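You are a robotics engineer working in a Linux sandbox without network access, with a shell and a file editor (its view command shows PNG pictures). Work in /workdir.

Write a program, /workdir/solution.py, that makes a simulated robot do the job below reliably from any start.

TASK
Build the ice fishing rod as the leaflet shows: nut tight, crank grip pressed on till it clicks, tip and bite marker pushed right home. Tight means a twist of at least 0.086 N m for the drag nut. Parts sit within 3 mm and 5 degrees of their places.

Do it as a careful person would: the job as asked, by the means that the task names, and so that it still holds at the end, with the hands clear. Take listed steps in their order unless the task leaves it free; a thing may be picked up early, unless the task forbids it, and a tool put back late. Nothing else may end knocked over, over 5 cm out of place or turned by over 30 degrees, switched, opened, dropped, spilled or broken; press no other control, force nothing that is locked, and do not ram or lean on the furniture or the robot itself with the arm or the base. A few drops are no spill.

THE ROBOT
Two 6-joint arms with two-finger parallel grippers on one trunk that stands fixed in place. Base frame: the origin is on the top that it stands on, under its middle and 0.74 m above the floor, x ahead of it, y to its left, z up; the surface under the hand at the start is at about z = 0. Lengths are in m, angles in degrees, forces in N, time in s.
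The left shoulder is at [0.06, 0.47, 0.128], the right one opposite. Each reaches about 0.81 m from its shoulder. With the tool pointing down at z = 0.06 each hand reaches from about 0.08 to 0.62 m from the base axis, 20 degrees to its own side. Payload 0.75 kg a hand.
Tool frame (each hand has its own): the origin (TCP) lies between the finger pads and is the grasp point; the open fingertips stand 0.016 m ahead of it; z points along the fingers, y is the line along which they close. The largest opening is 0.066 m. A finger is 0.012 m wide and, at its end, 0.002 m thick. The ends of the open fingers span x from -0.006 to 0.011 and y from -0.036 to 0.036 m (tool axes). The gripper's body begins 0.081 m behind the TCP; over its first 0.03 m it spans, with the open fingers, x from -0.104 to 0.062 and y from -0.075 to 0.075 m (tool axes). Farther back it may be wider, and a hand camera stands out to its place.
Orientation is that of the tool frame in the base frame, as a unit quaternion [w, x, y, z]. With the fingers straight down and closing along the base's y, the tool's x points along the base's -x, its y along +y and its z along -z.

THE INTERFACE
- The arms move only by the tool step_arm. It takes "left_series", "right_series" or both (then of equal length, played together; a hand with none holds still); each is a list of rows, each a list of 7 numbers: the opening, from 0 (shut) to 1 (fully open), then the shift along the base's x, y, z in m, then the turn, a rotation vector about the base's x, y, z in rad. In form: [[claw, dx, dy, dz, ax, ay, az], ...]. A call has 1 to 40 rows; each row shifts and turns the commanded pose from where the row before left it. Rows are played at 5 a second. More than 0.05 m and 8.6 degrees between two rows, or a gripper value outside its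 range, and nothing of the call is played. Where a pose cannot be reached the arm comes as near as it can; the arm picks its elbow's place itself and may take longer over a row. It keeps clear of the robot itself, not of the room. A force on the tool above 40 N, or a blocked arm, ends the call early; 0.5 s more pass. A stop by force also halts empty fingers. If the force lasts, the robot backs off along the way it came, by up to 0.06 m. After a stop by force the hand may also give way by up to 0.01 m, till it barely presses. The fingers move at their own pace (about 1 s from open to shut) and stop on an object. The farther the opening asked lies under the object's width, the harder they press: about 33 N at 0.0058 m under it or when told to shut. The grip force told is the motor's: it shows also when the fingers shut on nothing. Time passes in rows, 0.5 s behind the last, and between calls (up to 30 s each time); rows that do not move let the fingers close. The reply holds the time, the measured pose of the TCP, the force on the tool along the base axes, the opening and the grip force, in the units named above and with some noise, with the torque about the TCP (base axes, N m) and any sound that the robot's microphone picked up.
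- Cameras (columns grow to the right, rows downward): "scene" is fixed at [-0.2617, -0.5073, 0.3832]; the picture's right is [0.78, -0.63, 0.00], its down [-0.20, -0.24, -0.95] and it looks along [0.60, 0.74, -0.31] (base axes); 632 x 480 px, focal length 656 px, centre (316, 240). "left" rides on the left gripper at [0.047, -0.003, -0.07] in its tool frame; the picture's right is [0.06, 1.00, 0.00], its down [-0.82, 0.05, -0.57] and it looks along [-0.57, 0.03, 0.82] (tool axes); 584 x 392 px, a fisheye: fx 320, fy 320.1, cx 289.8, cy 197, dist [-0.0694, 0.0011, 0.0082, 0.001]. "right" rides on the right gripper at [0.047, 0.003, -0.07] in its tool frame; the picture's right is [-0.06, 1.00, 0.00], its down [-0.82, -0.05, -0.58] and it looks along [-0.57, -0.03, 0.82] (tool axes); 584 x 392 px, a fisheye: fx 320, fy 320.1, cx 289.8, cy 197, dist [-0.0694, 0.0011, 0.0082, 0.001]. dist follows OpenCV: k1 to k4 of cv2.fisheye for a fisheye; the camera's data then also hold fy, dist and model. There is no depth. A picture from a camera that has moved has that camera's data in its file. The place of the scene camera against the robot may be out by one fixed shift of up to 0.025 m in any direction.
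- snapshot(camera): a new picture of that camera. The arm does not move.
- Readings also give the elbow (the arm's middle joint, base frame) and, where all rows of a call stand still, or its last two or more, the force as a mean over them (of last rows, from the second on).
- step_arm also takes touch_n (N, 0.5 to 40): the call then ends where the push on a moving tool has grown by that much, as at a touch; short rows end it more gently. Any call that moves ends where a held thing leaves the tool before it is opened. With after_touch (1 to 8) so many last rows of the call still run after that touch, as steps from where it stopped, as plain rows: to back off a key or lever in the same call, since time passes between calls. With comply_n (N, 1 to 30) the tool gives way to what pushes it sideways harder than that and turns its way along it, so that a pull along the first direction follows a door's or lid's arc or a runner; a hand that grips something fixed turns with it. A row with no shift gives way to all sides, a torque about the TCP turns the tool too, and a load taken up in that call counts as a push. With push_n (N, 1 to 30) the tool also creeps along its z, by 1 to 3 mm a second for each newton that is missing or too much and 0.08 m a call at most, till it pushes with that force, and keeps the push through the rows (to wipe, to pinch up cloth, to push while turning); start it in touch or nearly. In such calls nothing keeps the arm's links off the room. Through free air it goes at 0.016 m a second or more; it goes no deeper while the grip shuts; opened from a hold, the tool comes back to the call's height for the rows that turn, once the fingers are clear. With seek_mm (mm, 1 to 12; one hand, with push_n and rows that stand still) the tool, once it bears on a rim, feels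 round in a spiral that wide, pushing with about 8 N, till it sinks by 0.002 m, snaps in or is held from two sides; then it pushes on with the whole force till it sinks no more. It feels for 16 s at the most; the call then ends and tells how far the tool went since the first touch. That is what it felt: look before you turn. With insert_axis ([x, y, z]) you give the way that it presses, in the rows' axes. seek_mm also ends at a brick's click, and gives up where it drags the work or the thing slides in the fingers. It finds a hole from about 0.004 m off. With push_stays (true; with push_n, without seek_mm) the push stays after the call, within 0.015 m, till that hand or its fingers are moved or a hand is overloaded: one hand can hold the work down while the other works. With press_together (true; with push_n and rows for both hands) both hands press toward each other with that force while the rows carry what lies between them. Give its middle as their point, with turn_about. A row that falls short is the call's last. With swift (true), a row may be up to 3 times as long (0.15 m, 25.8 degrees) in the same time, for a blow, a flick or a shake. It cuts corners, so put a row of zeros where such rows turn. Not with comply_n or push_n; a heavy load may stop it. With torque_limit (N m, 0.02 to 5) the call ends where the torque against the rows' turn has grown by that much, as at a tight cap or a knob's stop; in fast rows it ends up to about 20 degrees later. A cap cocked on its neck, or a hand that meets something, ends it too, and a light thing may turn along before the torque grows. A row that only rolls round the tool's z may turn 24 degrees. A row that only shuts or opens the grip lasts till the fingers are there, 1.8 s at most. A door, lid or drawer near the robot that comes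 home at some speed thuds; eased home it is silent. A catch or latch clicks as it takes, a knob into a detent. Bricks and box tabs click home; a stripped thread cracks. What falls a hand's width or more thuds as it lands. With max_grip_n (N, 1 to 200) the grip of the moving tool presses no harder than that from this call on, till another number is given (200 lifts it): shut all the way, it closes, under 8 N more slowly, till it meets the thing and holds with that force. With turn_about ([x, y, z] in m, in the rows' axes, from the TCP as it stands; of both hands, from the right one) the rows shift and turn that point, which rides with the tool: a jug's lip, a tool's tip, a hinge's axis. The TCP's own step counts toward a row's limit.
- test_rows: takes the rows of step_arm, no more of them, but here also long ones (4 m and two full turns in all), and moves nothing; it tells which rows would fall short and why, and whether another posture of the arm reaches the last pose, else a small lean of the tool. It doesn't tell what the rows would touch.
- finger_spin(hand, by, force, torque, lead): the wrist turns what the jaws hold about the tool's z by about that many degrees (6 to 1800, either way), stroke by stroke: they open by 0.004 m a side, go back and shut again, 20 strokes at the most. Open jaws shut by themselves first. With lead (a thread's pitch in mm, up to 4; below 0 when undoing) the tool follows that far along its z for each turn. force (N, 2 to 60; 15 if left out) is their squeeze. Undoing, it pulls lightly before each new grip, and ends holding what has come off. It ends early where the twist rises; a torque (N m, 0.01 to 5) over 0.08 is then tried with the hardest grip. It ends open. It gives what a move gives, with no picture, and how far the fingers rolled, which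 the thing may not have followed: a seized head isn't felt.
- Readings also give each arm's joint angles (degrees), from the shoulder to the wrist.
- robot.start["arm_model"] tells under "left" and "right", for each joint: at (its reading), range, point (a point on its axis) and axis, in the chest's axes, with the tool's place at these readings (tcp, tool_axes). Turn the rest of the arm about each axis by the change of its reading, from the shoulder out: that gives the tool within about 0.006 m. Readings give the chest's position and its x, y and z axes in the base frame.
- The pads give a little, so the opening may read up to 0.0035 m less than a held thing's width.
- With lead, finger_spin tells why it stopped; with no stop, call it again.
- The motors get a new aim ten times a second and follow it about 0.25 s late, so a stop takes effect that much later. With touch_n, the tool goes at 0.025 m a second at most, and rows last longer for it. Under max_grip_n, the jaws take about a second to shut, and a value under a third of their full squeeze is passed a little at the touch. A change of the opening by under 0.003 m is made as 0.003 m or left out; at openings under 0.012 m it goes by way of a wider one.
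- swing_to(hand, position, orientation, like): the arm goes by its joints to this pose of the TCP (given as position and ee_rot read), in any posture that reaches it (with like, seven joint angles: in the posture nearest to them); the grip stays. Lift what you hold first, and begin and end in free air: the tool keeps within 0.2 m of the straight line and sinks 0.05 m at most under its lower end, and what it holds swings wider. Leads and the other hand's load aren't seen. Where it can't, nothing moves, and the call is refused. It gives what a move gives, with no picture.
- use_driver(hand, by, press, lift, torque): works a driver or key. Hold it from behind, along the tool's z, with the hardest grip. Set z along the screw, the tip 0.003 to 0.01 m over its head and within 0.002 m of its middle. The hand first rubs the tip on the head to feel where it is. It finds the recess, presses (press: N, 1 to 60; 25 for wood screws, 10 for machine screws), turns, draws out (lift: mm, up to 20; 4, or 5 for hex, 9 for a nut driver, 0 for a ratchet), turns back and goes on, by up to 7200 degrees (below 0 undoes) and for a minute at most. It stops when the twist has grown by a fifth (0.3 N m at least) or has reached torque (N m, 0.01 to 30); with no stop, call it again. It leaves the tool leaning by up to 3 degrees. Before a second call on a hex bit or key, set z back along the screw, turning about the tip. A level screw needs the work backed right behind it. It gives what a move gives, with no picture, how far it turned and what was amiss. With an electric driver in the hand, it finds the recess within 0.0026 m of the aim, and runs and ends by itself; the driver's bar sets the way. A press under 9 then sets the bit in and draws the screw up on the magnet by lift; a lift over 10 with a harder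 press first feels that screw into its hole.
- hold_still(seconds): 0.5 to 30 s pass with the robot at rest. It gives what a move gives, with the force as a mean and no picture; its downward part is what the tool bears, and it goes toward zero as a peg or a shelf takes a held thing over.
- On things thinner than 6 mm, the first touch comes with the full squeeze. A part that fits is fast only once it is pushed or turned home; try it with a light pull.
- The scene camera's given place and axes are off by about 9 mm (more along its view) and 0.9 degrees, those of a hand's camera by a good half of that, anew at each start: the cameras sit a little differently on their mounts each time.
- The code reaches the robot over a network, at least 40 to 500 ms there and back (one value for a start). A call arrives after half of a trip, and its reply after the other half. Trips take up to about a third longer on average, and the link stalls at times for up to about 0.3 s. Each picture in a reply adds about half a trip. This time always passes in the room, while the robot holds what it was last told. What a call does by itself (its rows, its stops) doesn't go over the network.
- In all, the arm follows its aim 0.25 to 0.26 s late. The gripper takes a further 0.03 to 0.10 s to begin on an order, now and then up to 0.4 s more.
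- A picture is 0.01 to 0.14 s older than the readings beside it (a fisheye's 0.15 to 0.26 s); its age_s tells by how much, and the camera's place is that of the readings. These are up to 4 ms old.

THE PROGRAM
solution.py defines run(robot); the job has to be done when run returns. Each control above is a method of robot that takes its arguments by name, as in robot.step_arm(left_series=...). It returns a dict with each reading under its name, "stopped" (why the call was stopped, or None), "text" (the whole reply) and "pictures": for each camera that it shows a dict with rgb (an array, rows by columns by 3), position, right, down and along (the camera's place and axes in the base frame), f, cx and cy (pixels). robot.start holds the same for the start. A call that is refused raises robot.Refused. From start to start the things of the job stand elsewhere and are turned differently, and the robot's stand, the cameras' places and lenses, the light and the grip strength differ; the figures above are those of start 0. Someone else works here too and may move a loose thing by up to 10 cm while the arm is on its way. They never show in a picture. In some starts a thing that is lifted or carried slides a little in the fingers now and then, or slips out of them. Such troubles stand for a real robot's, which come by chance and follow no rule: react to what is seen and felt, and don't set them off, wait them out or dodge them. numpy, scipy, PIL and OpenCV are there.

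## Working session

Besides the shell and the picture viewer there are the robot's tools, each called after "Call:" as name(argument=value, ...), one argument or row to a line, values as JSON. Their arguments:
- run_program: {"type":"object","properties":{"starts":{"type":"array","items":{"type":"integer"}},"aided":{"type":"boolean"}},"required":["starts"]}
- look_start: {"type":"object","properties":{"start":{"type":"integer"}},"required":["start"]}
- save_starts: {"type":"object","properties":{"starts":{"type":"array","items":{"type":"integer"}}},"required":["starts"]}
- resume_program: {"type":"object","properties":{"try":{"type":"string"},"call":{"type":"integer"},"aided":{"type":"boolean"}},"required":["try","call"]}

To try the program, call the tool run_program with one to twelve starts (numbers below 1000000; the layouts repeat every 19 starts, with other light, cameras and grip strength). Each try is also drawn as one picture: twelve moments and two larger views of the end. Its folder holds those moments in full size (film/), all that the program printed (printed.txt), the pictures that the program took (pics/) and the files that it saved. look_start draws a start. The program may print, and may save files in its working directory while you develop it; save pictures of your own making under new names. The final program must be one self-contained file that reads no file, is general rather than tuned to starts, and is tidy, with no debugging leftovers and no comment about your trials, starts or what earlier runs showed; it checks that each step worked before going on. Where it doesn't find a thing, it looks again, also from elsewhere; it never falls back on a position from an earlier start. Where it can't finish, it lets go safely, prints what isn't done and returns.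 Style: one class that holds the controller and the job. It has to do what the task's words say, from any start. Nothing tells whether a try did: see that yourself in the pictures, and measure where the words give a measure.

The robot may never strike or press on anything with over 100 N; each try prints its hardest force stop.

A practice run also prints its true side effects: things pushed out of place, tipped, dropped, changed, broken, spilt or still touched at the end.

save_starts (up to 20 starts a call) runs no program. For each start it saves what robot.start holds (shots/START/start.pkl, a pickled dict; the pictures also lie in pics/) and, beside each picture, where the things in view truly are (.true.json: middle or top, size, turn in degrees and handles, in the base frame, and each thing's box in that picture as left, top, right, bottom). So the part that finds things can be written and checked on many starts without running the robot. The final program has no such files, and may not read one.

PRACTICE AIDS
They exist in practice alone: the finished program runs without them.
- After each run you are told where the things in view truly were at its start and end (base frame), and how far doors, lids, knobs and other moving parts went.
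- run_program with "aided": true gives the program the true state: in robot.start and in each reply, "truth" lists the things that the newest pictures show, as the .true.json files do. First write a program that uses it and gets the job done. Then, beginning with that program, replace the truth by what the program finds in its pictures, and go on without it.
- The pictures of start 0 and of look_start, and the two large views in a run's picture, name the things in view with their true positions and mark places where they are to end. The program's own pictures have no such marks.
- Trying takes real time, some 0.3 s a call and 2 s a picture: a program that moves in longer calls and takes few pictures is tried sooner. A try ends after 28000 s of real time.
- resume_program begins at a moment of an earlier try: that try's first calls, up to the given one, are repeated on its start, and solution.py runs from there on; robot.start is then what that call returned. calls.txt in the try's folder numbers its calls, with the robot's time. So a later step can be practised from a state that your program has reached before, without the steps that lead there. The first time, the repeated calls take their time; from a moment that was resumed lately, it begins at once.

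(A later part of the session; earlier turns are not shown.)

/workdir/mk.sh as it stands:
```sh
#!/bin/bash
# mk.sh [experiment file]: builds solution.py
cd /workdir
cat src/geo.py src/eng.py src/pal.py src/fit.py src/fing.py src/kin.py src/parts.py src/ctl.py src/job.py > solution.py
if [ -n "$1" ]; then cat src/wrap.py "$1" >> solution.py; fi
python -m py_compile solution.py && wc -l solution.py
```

```bash
cd /workdir && sed -n 284,515p src/job.py
```

```text
        except RuntimeError:
            if 'left the tool' in self.reply['text']:
                raise
        return False

    def feed(self, arm, short=0.0, finish=lambda part: True):
        """Feed the held part in at its mouth and finish the joint; where that fails, draw it back and aim anew."""
        part = arm.holds
        for aside, lift in part.aims:
            if self.enter(arm, short, self.handle.frame[:3, :3] @ (0, aside, lift)) and finish(part):
                return
            self.back_out(arm)
        raise RuntimeError(f'the {part.title} does not go on')

    def back_out(self, arm):
        """Draw the held part back along its axis till it is clear of its mouth."""
        mouth = self.where(arm.holds.base) @ arm.holds.mouth
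        inside = (mouth - self.where(arm.holds))[:3, 3] @ mouth[:3, 2]
        self.move(arm, offset(*(mouth[:3, 2] * (inside + 8 * MM))) @ arm.frame, step=0.005, free=False)
        self.loosen(self.handle, (2, 2, 0), (0, 0, 2))
        self.loosen(arm.holds, (1, 0, 1), (0, 3, 0))

    def leave_on(self, arm):
        """Let go of the held part at its seat."""
        part = arm.holds
        spin = rot_z(heading((inverse(self.place_of(part)) @ self.where(part))[:3, 0]))
        self.centre(arm)
        self.let_go(arm, 6 * MM, 0.02)
        self.attach(part, part.base, self.place_of(part) @ pose(spin), (1, 1, 1), (2, 2, 2))
        self.loosen(self.handle, (2, 2, 0), (0, 0, 2))

    def easiest(self, arm, tools, width, *left_out):
        """Those of the tool poses that the arm can take with its fingers that far apart, the easiest first."""
        shape, pieces = self.shape_of(arm, width), self.obstacles(arm, *left_out)
        rated = [(strain + 0.1 * angle_between(tool, arm.frame), tool)
                 for tool in tools for strain in [self.ease(arm, tool, shape, pieces)] if strain is not None]
        if not rated:
            raise RuntimeError(f'the {arm.name} hand has no room where it is to go')
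        return [tool for _, tool in sorted(rated, key=lambda entry: entry[0])]

    def view_poses(self, arm, spot, height=0.075, slant=0.0):
        """Tool poses from which the camera looks down on a spot at that slant, from different sides."""
        tools, chosen = [pointing((0, 0, height), yaw, slant - 25 * DEG) for yaw in SPINS], []
        eyes = [spot + rot_z(yaw)[:, 0] * np.tan(slant) * (height + 0.06) for yaw in SPINS]
        tools = [offset(*(eye - (tool @ arm.mount)[:3, 3])[:2]) @ tool for eye, tool in zip(eyes, tools)]
        for tool in self.easiest(arm, tools, OPENING):
            if all(tool[:3, 1] @ other[:3, 1] < 0.3 for other in chosen):
                chosen.append(tool)
        return chosen

    def sight_on_base(self, part):
        """Look in the last picture for a part anywhere between its seat and its mouth. Tell whether it is there."""
        others, fits = self.hiders(part, self.place_of(part)), []
        spread = np.linalg.inv(firm(1.5 * MM, 3 * DEG, 3 * DEG, self.place_of(part)[:3, 2], 3 * MM))
        spin = np.eye(3) if part.carrier is not part.base else rot_z(heading((inverse(part.seat) @ part.frame)[:3, 0]))
        for share in (0, 0.27, 0.54, 0.8):
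            guess = self.place_of(part) @ pose(spin, (0, 0, share * part.depth))
            found = fit_near(self.view, part, guess, spread, 12, others)
            *aside, found.out = (inverse(self.place_of(part)) @ found.frame)[:3, 3]
            if found.score > 0.55 and np.hypot(*aside) < 4 * MM and found.out > -5 * MM:
                fits.append(found)
        if not fits:
            return False
        found = max(fits, key=lambda found: found.score)
        frame, play = (found.frame, 3) if found.out > 2 * MM else (self.place_of(part) @ pose(spin), 1)
        self.attach(part, part.base, frame, np.abs(part.seat[:3, :3]) @ (1.5, 1.5, play), (2, 2, 2))
        return self.track(part)

    def mounted(self, part):
        """Whether a part that has left the hand is on its base; if not, it counts as loose again."""
        if not part.touched or any(part.carrier is arm for arm in self.arms):
            return False
        arm = self.right if part.base.lying or part.seat[0, 3] > 0.03 or self.left.parked else self.left
        arm.grip = OPENING
        for tool in self.view_poses(arm, carry(self.place_of(part), part.middle))[:2]:
            self.travel(arm, tool)
            self.look(arm)
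            if self.track(part.base) and self.sight_on_base(part):
                return True
        if part.carrier is not None:
            self.set_down(part, self.where(part), 0.03, 1.0)
        return False

    # ------------------------------------------------------------ the reel

    def slip_on(self, part):
        """Put a washer, the spool or the nut on the spindle."""
        if not self.mounted(part):
            arm = self.fetch(part, self.grasps, self.arms)
            self.travel(arm, self.before_mouth(arm, 0.02))
            self.loosen(self.handle, (2, 2, 0), (0, 0, 2))
            self.feed(arm, max(FINGER_END - part.frame[2, 3], 0) + 0.5 * MM)
            self.leave_on(arm)
            self.find(arm, self.handle)
            if not self.track(part):
                raise RuntimeError(f'the {part.title} is not seen on the spindle')
        if part is not self.parts['nut']:
            self.settle(part)

    def settle(self, part):
        """Nudge a part off the spindle's shoulder, where it hangs unless it is centred."""
        handle, arm = self.handle, self.view.arm
        for tries in range(6):
            aside, height = part.frame[:2, 3], part.frame[2, 3]
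            centred = np.linalg.norm(aside) < (0.55 + 0.1 * tries) * MM
            if height < part.seat[2, 3] + 4 * MM and (height < SHOULDER - 6 * MM or centred):
                return
            level = height if height > SHOULDER + 3 * MM else SHOULDER - 0.5 * MM
            spot = np.append(-unit(aside) * min(tries, 3) * 0.4 * MM, level)
            tools = [handle.frame @ pointing(spot, heading(aside) + side * 90 * DEG) @ BY_THE_TIPS for side in (-1, 1)]
            arm.grip = min(part.width + 6 * MM, OPENING)
            hold = inverse(handle.frame) @ self.easiest(arm, tools, arm.grip, handle)[0]
            self.move(arm, offset(z=0.02) @ handle.frame @ hold, MM)
            self.find(arm, handle)
            self.move(arm, offset(z=4 * MM) @ handle.frame @ hold, 0.5 * MM)
            self.advance(arm, handle.frame @ hold, -UP)
            self.jaws(arm, 0, 6)
            self.let_go(arm, 6 * MM, 0.02)
            self.loosen(handle, (1, 1, 0), (0, 0, 1))
            self.find(arm, handle)
            if not self.sight_on_base(part):
                raise RuntimeError(f'the {part.title} is not seen on the spindle')
        raise RuntimeError(f'the {part.title} does not slide down the spindle')

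    def hold_handle(self):
        """Take the cork in the left hand, leaning away from the spindle so that the right hand has room."""
        handle, arm = self.handle, self.left
        shape, best = hand_shape(44 * MM), None
        pieces = self.obstacles(arm, handle) + [(SWEEP, handle.frame)]
        for turned in (0, np.pi):
            for lean in range(0, 50, 5):
                tool = handle.frame @ pointing((-128 * MM, 0, 13.6 * MM), turned, -lean * DEG * np.cos(turned))
                tool = tool @ offset(-PAD_MIDDLE, 0, -11 * MM)
                strain = self.ease(arm, tool, shape, pieces)
                if strain is not None and (best is None or strain + lean / 90 < best[0]):
                    best = strain + lean / 90, inverse(handle.frame) @ tool
        if best is None:
            raise RuntimeError('the handle cannot be held')
        arm.grip = 46 * MM
        self.travel(arm, offset(z=0.045) @ handle.frame @ best[1])
        self.find(arm, handle)
        self.move(arm, offset(z=0.02) @ handle.frame @ best[1], within=MM)
        self.move(arm, handle.frame @ best[1], within=0.7 * MM, step=0.006)
        self.jaws(arm, 0)
        if abs(arm.width - 26 * MM) > 4 * MM:
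            raise RuntimeError('the fingers did not close on the cork')
        arm.holds = handle
        self.centre(arm)
        self.loosen(handle, (1.5, 1.5, 0.3), (0.3, 0.3, 2))

    def release_handle(self):
        self.let_go(self.left, 16 * MM, 0.04)
        self.set_down(self.handle, self.handle.frame, 3 * MM, 2 * DEG)

    def round_nut(self, height=0.0):
        """The right hand's pose at the beginning of a stroke, with the fingertips just over the spool's pin."""
        spot = carry(self.handle.frame, (0, 0, 34.5 * MM + FINGER_END + height))
        joints = backward(self.right.shoulder, pointing(spot, 0))
        return forward(self.right.shoulder, np.r_[joints[:5], -STROKE / 2])

    def twist(self, arm):
        """The torque against a tightening turn, as a mean of some readings."""
        readings = [self.reply[arm.name + '_torque'][2]]
        for _ in range(5):
            self.read(self.robot.hold_still(seconds=0.5))
            readings.append(self.reply[arm.name + '_torque'][2])
        return np.mean(readings)

    def tighten_nut(self):
        """Screw the nut down stroke by stroke with the right wrist, while the left hand holds the handle.

        It counts as tight once the twist, beyond that of running free, has repeatedly been well over what is asked.
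        """
        nut, handle, arm = self.parts['nut'], self.handle, self.right
        self.hold_handle()
        arm.grip = 40 * MM
        self.travel(arm, self.round_nut(0.05))
        self.look(arm)
        if not self.track(handle):
            raise RuntimeError('the handle is not where it was')
        self.move(arm, self.round_nut(0.016), MM)
        running, proofs = [], 0
        for _ in range(14):
            self.look(arm)
            self.track(handle)
            self.track(nut)
            if np.any(np.abs(self.round_nut() - arm.frame)[:3, 3] > np.array([1.5, 1.5, 2.5]) * MM):
                self.move(arm, self.round_nut(), 0.8 * MM, step=0.006)
                self.centre(arm)
            self.jaws(arm, 0)
            if abs(arm.width - nut.width + MM) > 3 * MM:
                raise RuntimeError('the fingers did not close on the nut')
            if self.roll(arm, STROKE / 2 - 25 * DEG, torque_limit=0.1):
                running.append(self.twist(arm))
            else:
                for _ in range(8):
                    self.roll(arm, arm.joints[5] + 4 * DEG)
                    proofs += self.twist(arm) > np.median(running or [0.03]) + 1.5 * TIGHT
                    if proofs == PROOFS:
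                        break
            self.jaws(arm, 31 * MM)
            self.loosen(handle, (1, 1, 0.5), (0.4, 0.4, 1))
            self.loosen(nut, (0, 0, 1), (0, 0, 0))
            if proofs == PROOFS:
                break
            self.roll(arm, -STROKE / 2)
        self.let_go(arm, 8 * MM, 0.03)
        self.release_handle()
        self.find(arm, handle)
        self.loosen(nut, (0, 0, 1), (0, 0, 0))
        if not (proofs == PROOFS and self.track(nut) and nut.frame[2, 3] < NUT_HOME + 2.5 * MM):
            raise RuntimeError('the drag nut is not down and tight')

    def fit_nut(self, nut):
        self.slip_on(nut)
        self.tighten_nut()

    # ------------------------------------------------------------ the crank

    def find_pin(self, arm):
        """Look straight down on the spool and turn its frame's x toward the pin."""
        spool, handle = self.parts['spool'], self.handle
        arm.grip = OPENING
        for tool in self.view_poses(arm, handle.frame[:3, 3]):
            self.travel(arm, tool)
            self.find(arm, handle)
            if self.track(spool):
                angle, clear = pin_bearing(self.view, self.where(spool), self.pieces(spool))
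                if clear > 0.15:
                    spool.frame = spool.frame @ pose(rot_z(angle))
                    return
        raise RuntimeError("the spool's pin is not seen")
```

```bash
cd /workdir && cat lg.sh; ./lg.sh 061_start76 cork 140 190
```

```text
#!/bin/bash
# lg.sh RUN [from-checkpoint] [n lines]
f=runs/$1/log.txt
if [ -n "$2" ]; then sed -n "/== checkpoint $2 /,\$p" $f; else cat $f; fi | sed -e "s/ None \[.stops so far[^]]*\]//" | grep -v '!!$' | sed -e 's/; the commanded pose is now the measured one//g' -e 's/ zero L.*//' -e 's/  */ /g' | cut -c1-${4:-170} | head -${3:-60}
== checkpoint cork call 91 t 116.0
 [95] p19 track spool ok 0.94/1.00 s1 err [-2.4 -4.8 -0. ]
 [98] p20 track spool ok 0.94/1.00 s1 err [-0.5 -4.8 -0. ]
 [103] p21 track spool ok 0.94/1.00 s1 err [-0. -4.8 -0. ]
 before grip spool [ 3.2 0.2 15.2]
 [105] jaws right 0 -> 56.7 force 33.1
 [108] p22 track spool ok 0.91/0.88 s0 err [ 0. -4.9 0.4] in hand [ 2.9 -0.1 14.4] axis [ -0.5 0.3 -57.3]
 [111] p23 track spool ok 0.87/0.88 s0 err [ 1.1 -4.2 2.5] in hand [ 2.9 -0.1 14.4] axis [ -0.5 0.2 -57.3]
 [111] p23 track handle ok 0.90/0.70 s2 err [-1.5 -2.7 0.1] yaw -1.3
 [120] p24 track spool ok 0.86/0.88 s0 err [-0.3 -2.5 -0.2] in hand [ 2.9 -0.1 14.4] axis [ -0.4 0.2 -57.3]
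 [120] p24 track handle ok 0.89/0.69 s1 err [-0.3 -1.7 0.1] yaw -1.2
 DROP spool at [-0.5 -1. 25.3]
 [132] jaws right 66 -> 66.0 force 0.0
 [133] jaws right 0 -> 4.2 force 32.9
 TRUE spool ([0.225, 0.004, 0.023], [0.011, 0.036], 'yaw', -140.0, 'tilt', 0)
Mishap: test drop spool
== checkpoint r134 call 134 t 163.7
 [136] jaws right 12 -> 12.3 force 0.0
 [142] p26 track handle ok 0.75/0.66 s0 err [-0.3 -2.1 0.1] yaw -0.4
 [146] p27 track handle ok 0.70/0.72 s0 err [-0.4 -2.3 0.1] yaw -0.3
 [146] p27 track spool ok 0.99/1.00 s0 err [-0.1 -2.3 -0. ] on handle [ 0.1 0.2 10.9] axis [-0. -0.1 57.3] TRUE z [0.011, 0.036] tilt 0
 [150] p28 track handle ok 0.67/0.64 s0 err [-0.5 -2.3 0.1] yaw -0.3
 [150] p28 track spool ok 0.99/1.00 s0 err [-0.3 -2.4 -0.1] on handle [ 0.1 0.2 10.8] axis [-0.1 0. 57.3] TRUE z [0.011, 0.036] tilt 0
 TRUE spool ([0.225, 0.004, 0.023], [0.011, 0.036], 'yaw', -140.0, 'tilt', 0)
== checkpoint spool call 150 t 186.4
 [153] p29 track brass ok 0.88/1.00 s2 err [ 2.2 -3.7 -0.1]
 [156] p30 track brass ok 0.80/1.00 s1 err [ 2. -3.5 -0. ]
 [160] p31 track brass ok 0.83/1.00 s1 err [ 2. -3.5 -0. ]
 before grip brass [ 3.4 -0. 13.3]
 [163] jaws left 0 -> 19.5 force 33.0
 [166] p32 track brass ok 0.82/0.73 s0 err [ 1.1 -3.6 0.2] in hand [ 3.6 0. 13. ] axis [ -0.6 0.8 -57.3]
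 [170] p33 track brass ok 0.84/0.74 s0 err [ 0.2 -4. -1.4] in hand [ 3.5 0. 13. ] axis [ -0.2 0.9 -57.3]
 [170] p33 track handle ok 0.80/0.46 s0 err [-0.3 -3.3 0.1] yaw -0.1
 DROP brass at [ 4.3 -0.5 46.9]
 [177] jaws left 29 -> 29.4 force 0.1
 [178] jaws left 0 -> 0.0 force 22.6
 TRUE brass ([0.219, -0.025, 0.026], [0.025, 0.027], 'yaw', 72.0, 'tilt', 179)
Mishap: test drop brass
== checkpoint r179 call 179 t 221.3
 [182] jaws left 8 -> 8.1 force 0.0
 [187] p35 track handle ok 0.71/0.67 s0 err [-0.7 -2.2 0.1] yaw -0.3
 [191] p36 track handle ok 0.64/0.65 s0 err [-0.8 -2.3 0.1] yaw -0.3
 [195] p37 track handle ok 0.78/0.83 s1 err [-0.3 -2.9 0.1] yaw -0.1
 [198] p38 track brass ok 0.91/1.00 s0 err [-0.5 -2. -1. ]
 [198] p38 search brass ok 0.91/1.00 s0 err [-0.5 -2. -1. ]
 [203] p39 track brass ok 0.85/1.00 s0 err [-0.1 -2.2 -0.1]
 [203] p39 search brass ok 0.85/1.00 s0 err [-0.1 -2.2 -0.1]
 [207] p40 track handle ok 0.69/0.85 s1 err [ 0.2 -2.6 0.1] yaw -0.1
 [211] p41 track handle ok 0.71/0.70 s0 err [ 0.3 -2.4 0.1] yaw -0.1
 [214] p42 track brass ok 0.92/1.00 s0 err [-0.3 -2.2 -0.3]
 [217] p43 track brass ok 0.92/1.00 s0 err [-0.3 -2. -0.6]
 [223] p44 track brass ok 0.88/1.00 s0 err [-0.3 -2. -0.6]
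 before grip brass [ 3. 0.3 13.5]
 [233] jaws right 0 -> 21.3 force 33.0
 [236] p45 track brass ok 0.81/0.84 s15 err [ 0.5 -2.3 2.9] in hand [ 0.8 0.2 14.1] axis [-10.3 -0.3 -56.4]
 [239] p46 track brass ok 0.78/0.84 s0 err [ 0.5 -2. 1. ] in hand [ 0.5 0.2 14.6] axis [-11.3 -0.3 -56.2]
 [239] p46 track handle FAIL 0.10/0.34 s0 err [ -8.1 -29.9 0.1] yaw 23.9
Mishap: the handle is not where it was
== checkpoint r239 call 239 t 318.0
 [246] p47 track handle FAIL 0.00/0.66 s0 err [-42.8 408.2 0.1] yaw 91.9
 [252] p49 track nut ok 0.97/1.00 s0 err [ 0.7 -1.2 0.9]
 [255] p50 track nut ok 0.98/1.00 s0 err [ 0.7 -1.3 1.1]
 [255] p50 track crank ok 0.79/1.00 s1 err [1.7 0.8 0. ]
 [255] p50 track tip ok 0.74/0.47 s0 err [ 0.3 -4.2 0. ] yaw -0.1
 [255] p50 track marker ok 0.90/1.00 s0 err [ 1.3 -2.5 -0. ] yaw -0.9
 [258] p51 track crank ok 0.92/1.00 s3 err [ 1.8 0.9 -0. ]
 [258] p51 track tip ok 0.92/0.74 s0 err [ 0.6 -4.3 0. ] yaw -0.1
 [258] p51 track marker ok 0.87/1.00 s0 err [ 1.5 -2.8 -0. ] yaw -0.8
 [261] p52 track tip ok 0.75/0.70 s0 err [ 0.6 -4.2 0. ] yaw -0.1
 [261] p52 track marker ok 0.94/1.00 s0 err [ 1.4 -2.9 -0.1] yaw -0.6
 [265] p53 track tip ok 0.59/0.30 s0 err [ 0.6 -4. 0. ] yaw -0.1
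 [268] p54 track tip ok 0.73/0.97 s0 err [ 0.7 -3.7 0. ] yaw -0.1
 [268] p54 track marker ok 0.96/1.00 s0 err [ 1.6 -2.4 -0. ] yaw -0.4
 [271] p55 track tip ok 0.74/1.00 s0 err [ 0.8 -3.4 0. ] yaw -0.2
 [271] p55 track marker ok 0.94/1.00 s0 err [ 1.8 -2.1 -0. ] yaw -0.4
 [274] p56 track tip ok 0.55/0.40 s0 err [ 0.9 -3.2 0. ] yaw -0.1
 [283] p59 track tip ok 0.92/0.40 s0 err [ 1.1 -3.1 0. ] yaw -0.1
 [283] p59 track marker ok 0.91/0.92 s0 err [ 2. -1.9 -0. ] yaw -0.1
 [287] p60 track nut ok 0.98/1.00 s0 err [ 0.9 -0.9 1.3]
 [287] p60 track crank ok 0.83/1.00 s0 err [ 0.7 -0.4 2.6]
 [290] p61 track crank ok 0.75/1.00 s0 err [ 0.8 -0.4 2.4]
 [293] p62 track nut ok 0.87/1.00 s0 err [ 1.2 -1. 0.4]
 [293] p62 track crank ok 0.89/1.00 s3 err [ 1.2 -0.1 1.6]
 [296] p63 track nut ok 0.95/1.00 s0 err [ 1.3 -1.1 0.3]
 [296] p63 track crank ok 0.81/1.00 s0 err [ 0.9 -0. 1.6]
 [296] p63 track tip ok 0.91/0.68 s0 err [ 0.7 -2.8 0. ] yaw 0.0
 [296] p63 track marker ok 0.97/0.94 s0 err [ 1.6 -1.7 -0. ] yaw 0.0
Mishap: not found: handle
== checkpoint r296 call 296 t 411.5
 [304] jaws right 29 -> 28.8 force 0.0
 [307] p64 track brass ok 0.82/1.00 s10 err [-0.8 -6.5 -1.1]
 [311] p65 track nut ok 0.98/1.00 s0 err [ 0.7 -1.6 0.1]
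 [311] p65 track crank ok 0.78/0.47 s3 err [ 0.9 -0.8 1.5]
 [311] p65 track tip ok 0.68/0.73 s0 err [-0.4 -3.9 0. ] yaw -0.1
 [311] p65 track marker ok 0.84/1.00 s1 err [ 0.5 -2.8 -0. ] yaw -0.1
 [314] p66 track brass ok 0.57/1.00 s0 err [-0.1 -6.2 -2. ]
 [314] p66 track nut ok 0.98/0.68 s1 err [ 0.5 -1.8 0.1]
 [314] p66 track crank ok 0.80/1.00 s0 err [ 0.9 -1. 1.4]
 [317] p67 track brass ok 0.78/1.00 s0 err [-0. -6.1 -2.5]
 [317] p67 track marker ok 0.89/0.63 s0 err [ 0.4 -3.1 -0. ] yaw -0.1
 [320] p68 track handle ok 0.95/0.69 s0 err [-0.9 -2.2 -0. ] yaw -0.8
 [320] p68 search handle ok 0.95/0.69 s0 err [-0.9 -2.2 -0. ] yaw -0.8
 [320] p68 track brass ok 0.92/1.00 s1 err [ 0. -5.2 -2.2]
 [320] p68 track nut ok 0.91/1.00 s0 err [ 0.8 -1.8 -0.3]
 [320] p68 track tip ok 0.66/0.87 s0 err [-0.4 -4.3 0. ] yaw -0.1
 [320] p68 track marker ok 0.92/1.00 s0 err [ 0.5 -3.3 -0. ] yaw -0.1
 [323] p69 track handle ok 0.82/0.92 s0 err [-0.8 -2.6 0. ] yaw -0.7
 [327] p70 track handle ok 0.76/0.88 s0 err [-0.8 -2.4 0. ] yaw -0.7
 [332] p71 track handle ok 0.85/0.87 s1 err [-0.3 -2.7 0. ] yaw -0.5
 [335] p72 track brass ok 0.89/1.00 s1 err [-0. -4.1 -1.3]
 [338] p73 track brass ok 0.89/1.00 s0 err [-0. -4. -1.1]
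 [343] p74 track brass ok 0.93/1.00 s1 err [-1. -4. -1.1]
 before grip brass [ 3.9 -0.7 15.6]
 [348] jaws left 0 -> 22.2 force 32.6
 [351] p75 track brass ok 0.89/0.91 s7 err [-1.2 -4.1 -0.7] in hand [ 6.3 0.8 15.9] axis [ -1.4 0.5 -57.3]
 [354] p76 track brass ok 0.83/0.91 s1 err [-0.5 -3.5 -1.3] in hand [ 6.3 0.8 16. ] axis [ -0.6 0.6 -57.3]
 [354] p76 track handle FAIL 0.39/0.49 s0 err [-3.6 -2.3 0. ] yaw -2.5
Mishap: the handle is not where it was
== checkpoint r354 call 354 t 503.8
 [361] p77 track handle FAIL 0.45/0.49 s0 err [-3.6 -2.3 0. ] yaw -2.5
 [367] p79 track nut ok 0.98/1.00 s0 err [ 0.8 -1.9 -0.4]
 [367] p79 track crank ok 0.79/0.66 s0 err [ 1.2 -1.2 1.1]
 [367] p79 track tip ok 0.82/0.22 s0 err [-0.4 -4.2 0. ] yaw -0.1
 [370] p80 track handle ok 0.88/0.97 s0 err [-0.3 -3.1 0. ] yaw -0.7
 [370] p80 search handle ok 0.88/0.97 s0 err [-0.3 -3.1 0. ] yaw -0.7
 [370] p80 track nut ok 0.65/0.77 s0 err [ 0.8 -2. -0.3]
 [370] p80 track crank ok 0.80/1.00 s0 err [ 1.1 -1.3 1.1]
 [373] p81 track brass ok 0.84/0.90 s2 err [ 0.3 -3.9 -0.8] in hand [ 6.3 0.9 16. ] axis [ -0.3 0.6 -57.3]
 [373] p81 track handle FAIL 0.39/0.49 s0 err [ 0.1 -3. 0. ] yaw -0.7
Mishap: the handle is not where it was
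== checkpoint r373 call 373 t 531.4
 [380] step_arm !! stopped in row 6 (left hand): the force on the tool passed its limit at 47 N (the readings are from after the stop) ['stops so far: 1, the hardest at 47 N', 'stopped in ro
Mishap: stopped in row 6 (left hand): the force on the tool passed its limit at 47 N (the readings are from after the stop)
== checkpoint r380 call 380 t 542.3
 [387] step_arm !! stopped in row 6 (left hand): the force on the tool passed its limit at 44 N (the readings are from after the stop) ['stops so far: 2, the hardest at 47 N', 'stopped in ro
Mishap: stopped in row 6 (left hand): the force on the tool passed its limit at 44 N (the readings are from after the stop)
== checkpoint r387 call 387 t 552.6
 [394] step_arm !! stopped in row 5 (left hand): the force on the tool passed its limit at 46 N (the readings are from after the stop) ['stops so far: 3, the hardest at 47 N', 'stopped in ro
Mishap: stopped in row 5 (left hand): the force on the tool passed its limit at 46 N (the readings are from after the stop)
== checkpoint r394 call 394 t 562.5
```

```bash
cd /workdir && ls runs/061_start76 runs/061_start76/pics | head -30; cat mont.py | head -30
```

```text
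runs/061_start76:
calls.txt
film
film.png
log.txt
moves.pkl
p001.pkl
p002.pkl
p003.pkl
p004.pkl
p005.pkl
p006.pkl
p007.pkl
p008.pkl
p009.pkl
p010.pkl
p011.pkl
p012.pkl
p013.pkl
p014.pkl
p016.pkl
p017.pkl
p018.pkl
p019.pkl
p020.pkl
p021.pkl
p022.pkl
p023.pkl
p024.pkl
p026.pkl
import sys
from PIL import Image, ImageDraw
# usage: mont.py out cols scale rot files...
out,cols,scale,rot=sys.argv[1],int(sys.argv[2]),float(sys.argv[3]),int(sys.argv[4])
fs=sys.argv[5:]
ims=[Image.open(f).convert('RGB') for f in fs]
if rot: ims=[i.rotate(rot) for i in ims]
ims=[i.resize((int(i.width*scale),int(i.height*scale)),Image.LANCZOS) for i in ims]
w=max(i.width for i in ims);h=max(i.height for i in ims)
M=Image.new('RGB',(w*cols,h*((len(ims)+cols-1)//cols)))
for k,i in enumerate(ims):
    ImageDraw.Draw(i).text((3,3),fs[k].split('/')[-1],fill=(255,255,0))
    M.paste(i,((k%cols)*w,(k//cols)*h))
M.save(out)
```

```bash
cd /workdir && ls runs/061_start76/pics | grep png | sed -n 40,52p; P=runs/061_start76/pics; python mont.py /tmp/a.png 2 1 0 $(ls $P/*.png | grep -E '/04[3-6]_')
```

```text
226_left.png
229_left.png
235_right.png
239_right.png
244_right.png
247_right.png
251_right.png
257_right.png
271_right.png
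274_right.png
282_left.png
285_left.png
288_left.png
```

View /tmp/a.png

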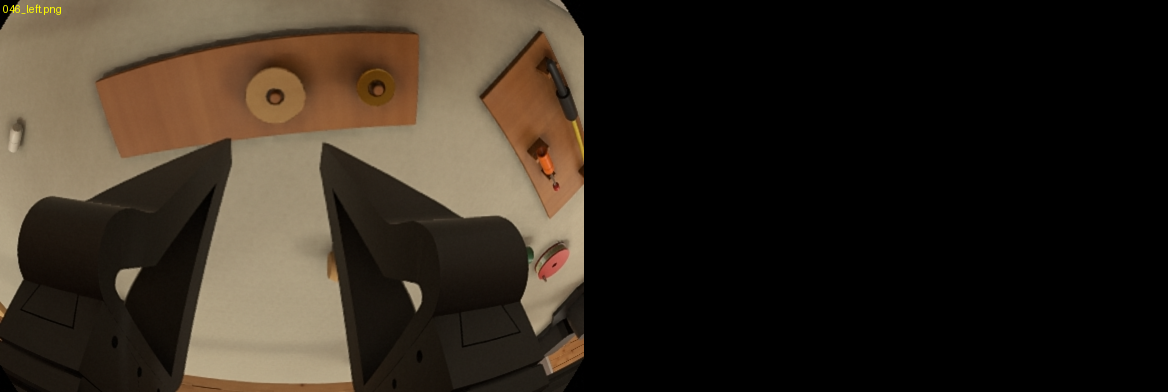

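```bash
cd /workdir && ls runs/061_start76/pics | grep png | sed -n 34,50p | tr '\n' ' '; sed -n 215,262p runs/061_start76/calls.txt | cut -c1-170; P=runs/061_start76/pics; python mont.py /tmp/a.png 2 1 0 $P/244_right.png $P/247_right.png $P/251_right.png $P/257_right.png $P/271_right.png $P/274_right.png
```

```text
187_left.png 194_left.png 198_left.png 208_scene.png 217_left.png 221_left.png 226_left.png 229_left.png 235_right.png 239_right.png 244_right.png 247_right.png 251_right.png 257_right.png 271_right.png 274_right.png 282_left.png 215 295.3 s step_arm
216 296.5 s hold_still
217 296.7 s snapshot
218 297.8 s step_arm
219 298.7 s step_arm
220 299.6 s step_arm
221 300.6 s step_arm
222 301.8 s hold_still
223 302.0 s snapshot
224 303.1 s step_arm
225 304.0 s step_arm
226 305.1 s step_arm
227 306.0 s step_arm
228 306.9 s step_arm
229 307.8 s step_arm
230 308.7 s step_arm
231 309.6 s step_arm
232 310.5 s step_arm
233 311.8 s step_arm
234 313.3 s step_arm
235 314.5 s hold_still
236 314.7 s snapshot
237 316.6 s step_arm
238 318.0 s hold_still
239 318.1 s snapshot
240 320.1 s hold_still
241 321.1 s step_arm
242 322.0 s step_arm
243 325.3 s step_arm
244 328.7 s step_arm
245 329.9 s hold_still
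246 330.1 s snapshot
247 332.4 s step_arm
248 333.6 s hold_still
249 333.8 s snapshot
250 336.8 s step_arm
251 338.0 s hold_still
252 338.2 s snapshot
253 340.2 s step_arm
254 341.4 s hold_still
255 341.6 s snapshot
256 343.3 s step_arm
257 344.5 s hold_still
258 344.8 s snapshot
259 347.8 s step_arm
260 349.0 s hold_still
261 349.2 s snapshot
262 352.9 s step_arm
```

View /tmp/a.png

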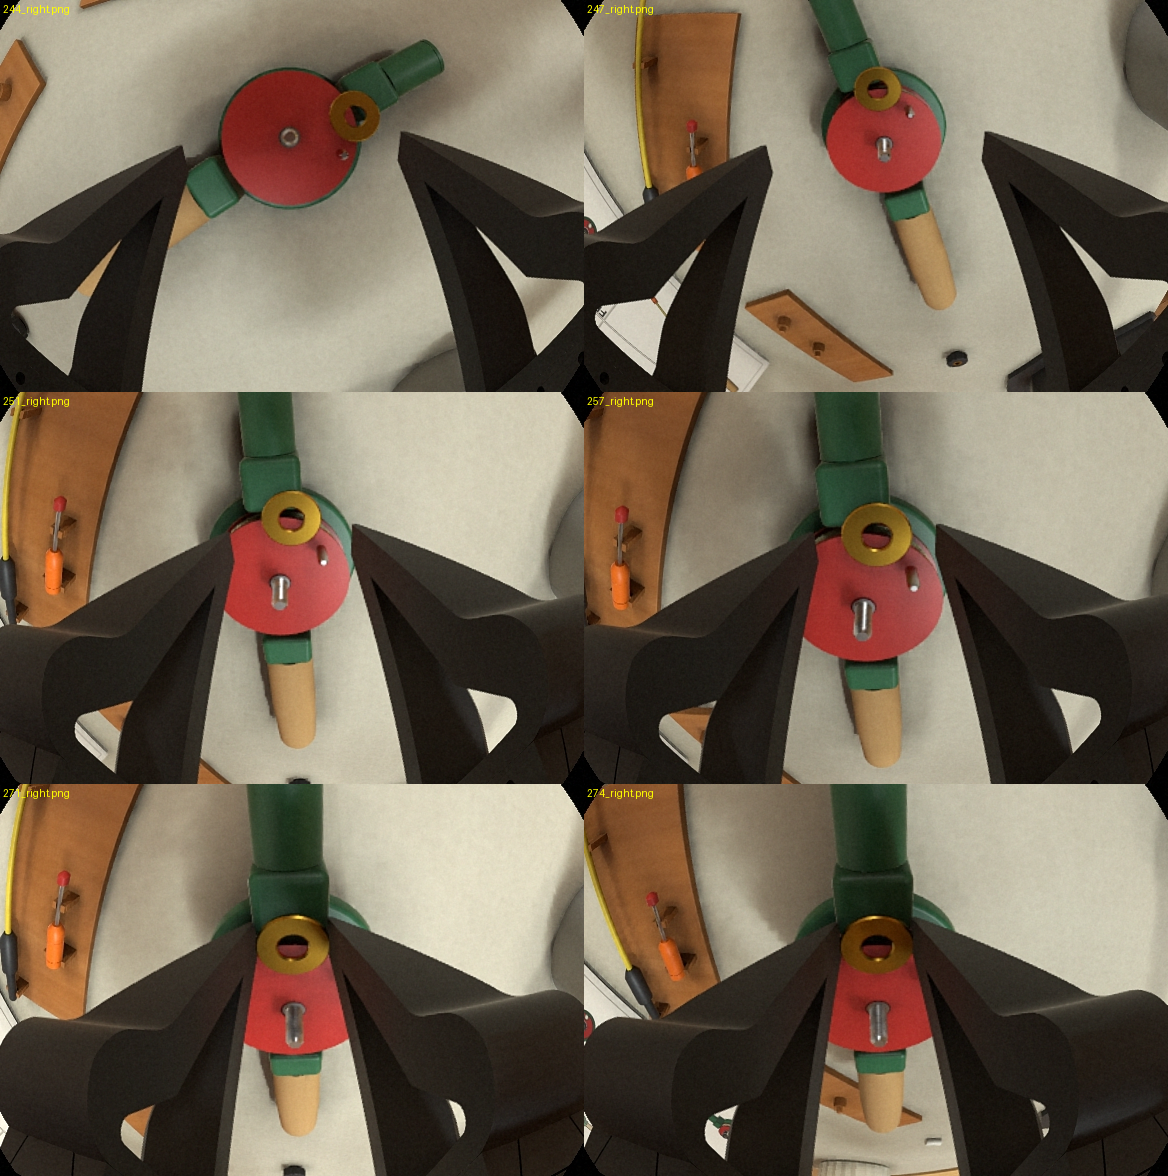

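```bash
cd /workdir && ./mk.sh && awk 'length>120' solution.py; python lint.py; grep -n "print(\|open(\|truth\|import " solution.py; cp solution.py /tmp/final_a.py
```

```text
2005 solution.py
unused def run
unused def __init__
undefined {'mishap'}
attrs never read {None}
7:from types import SimpleNamespace as Record
9:import cv2
10:import numpy as np
11:from scipy.ndimage import percentile_filter
12:from scipy.spatial import ConvexHull
13:from scipy.spatial.transform import Rotation
1970:                print('Mishap:', mishap)
2000:            print('The hands could not be cleared.')
2001:        print('Not done: ' + ', '.join(self.parts[name].title for name in undone) if undone else 'The rod is built.')
```

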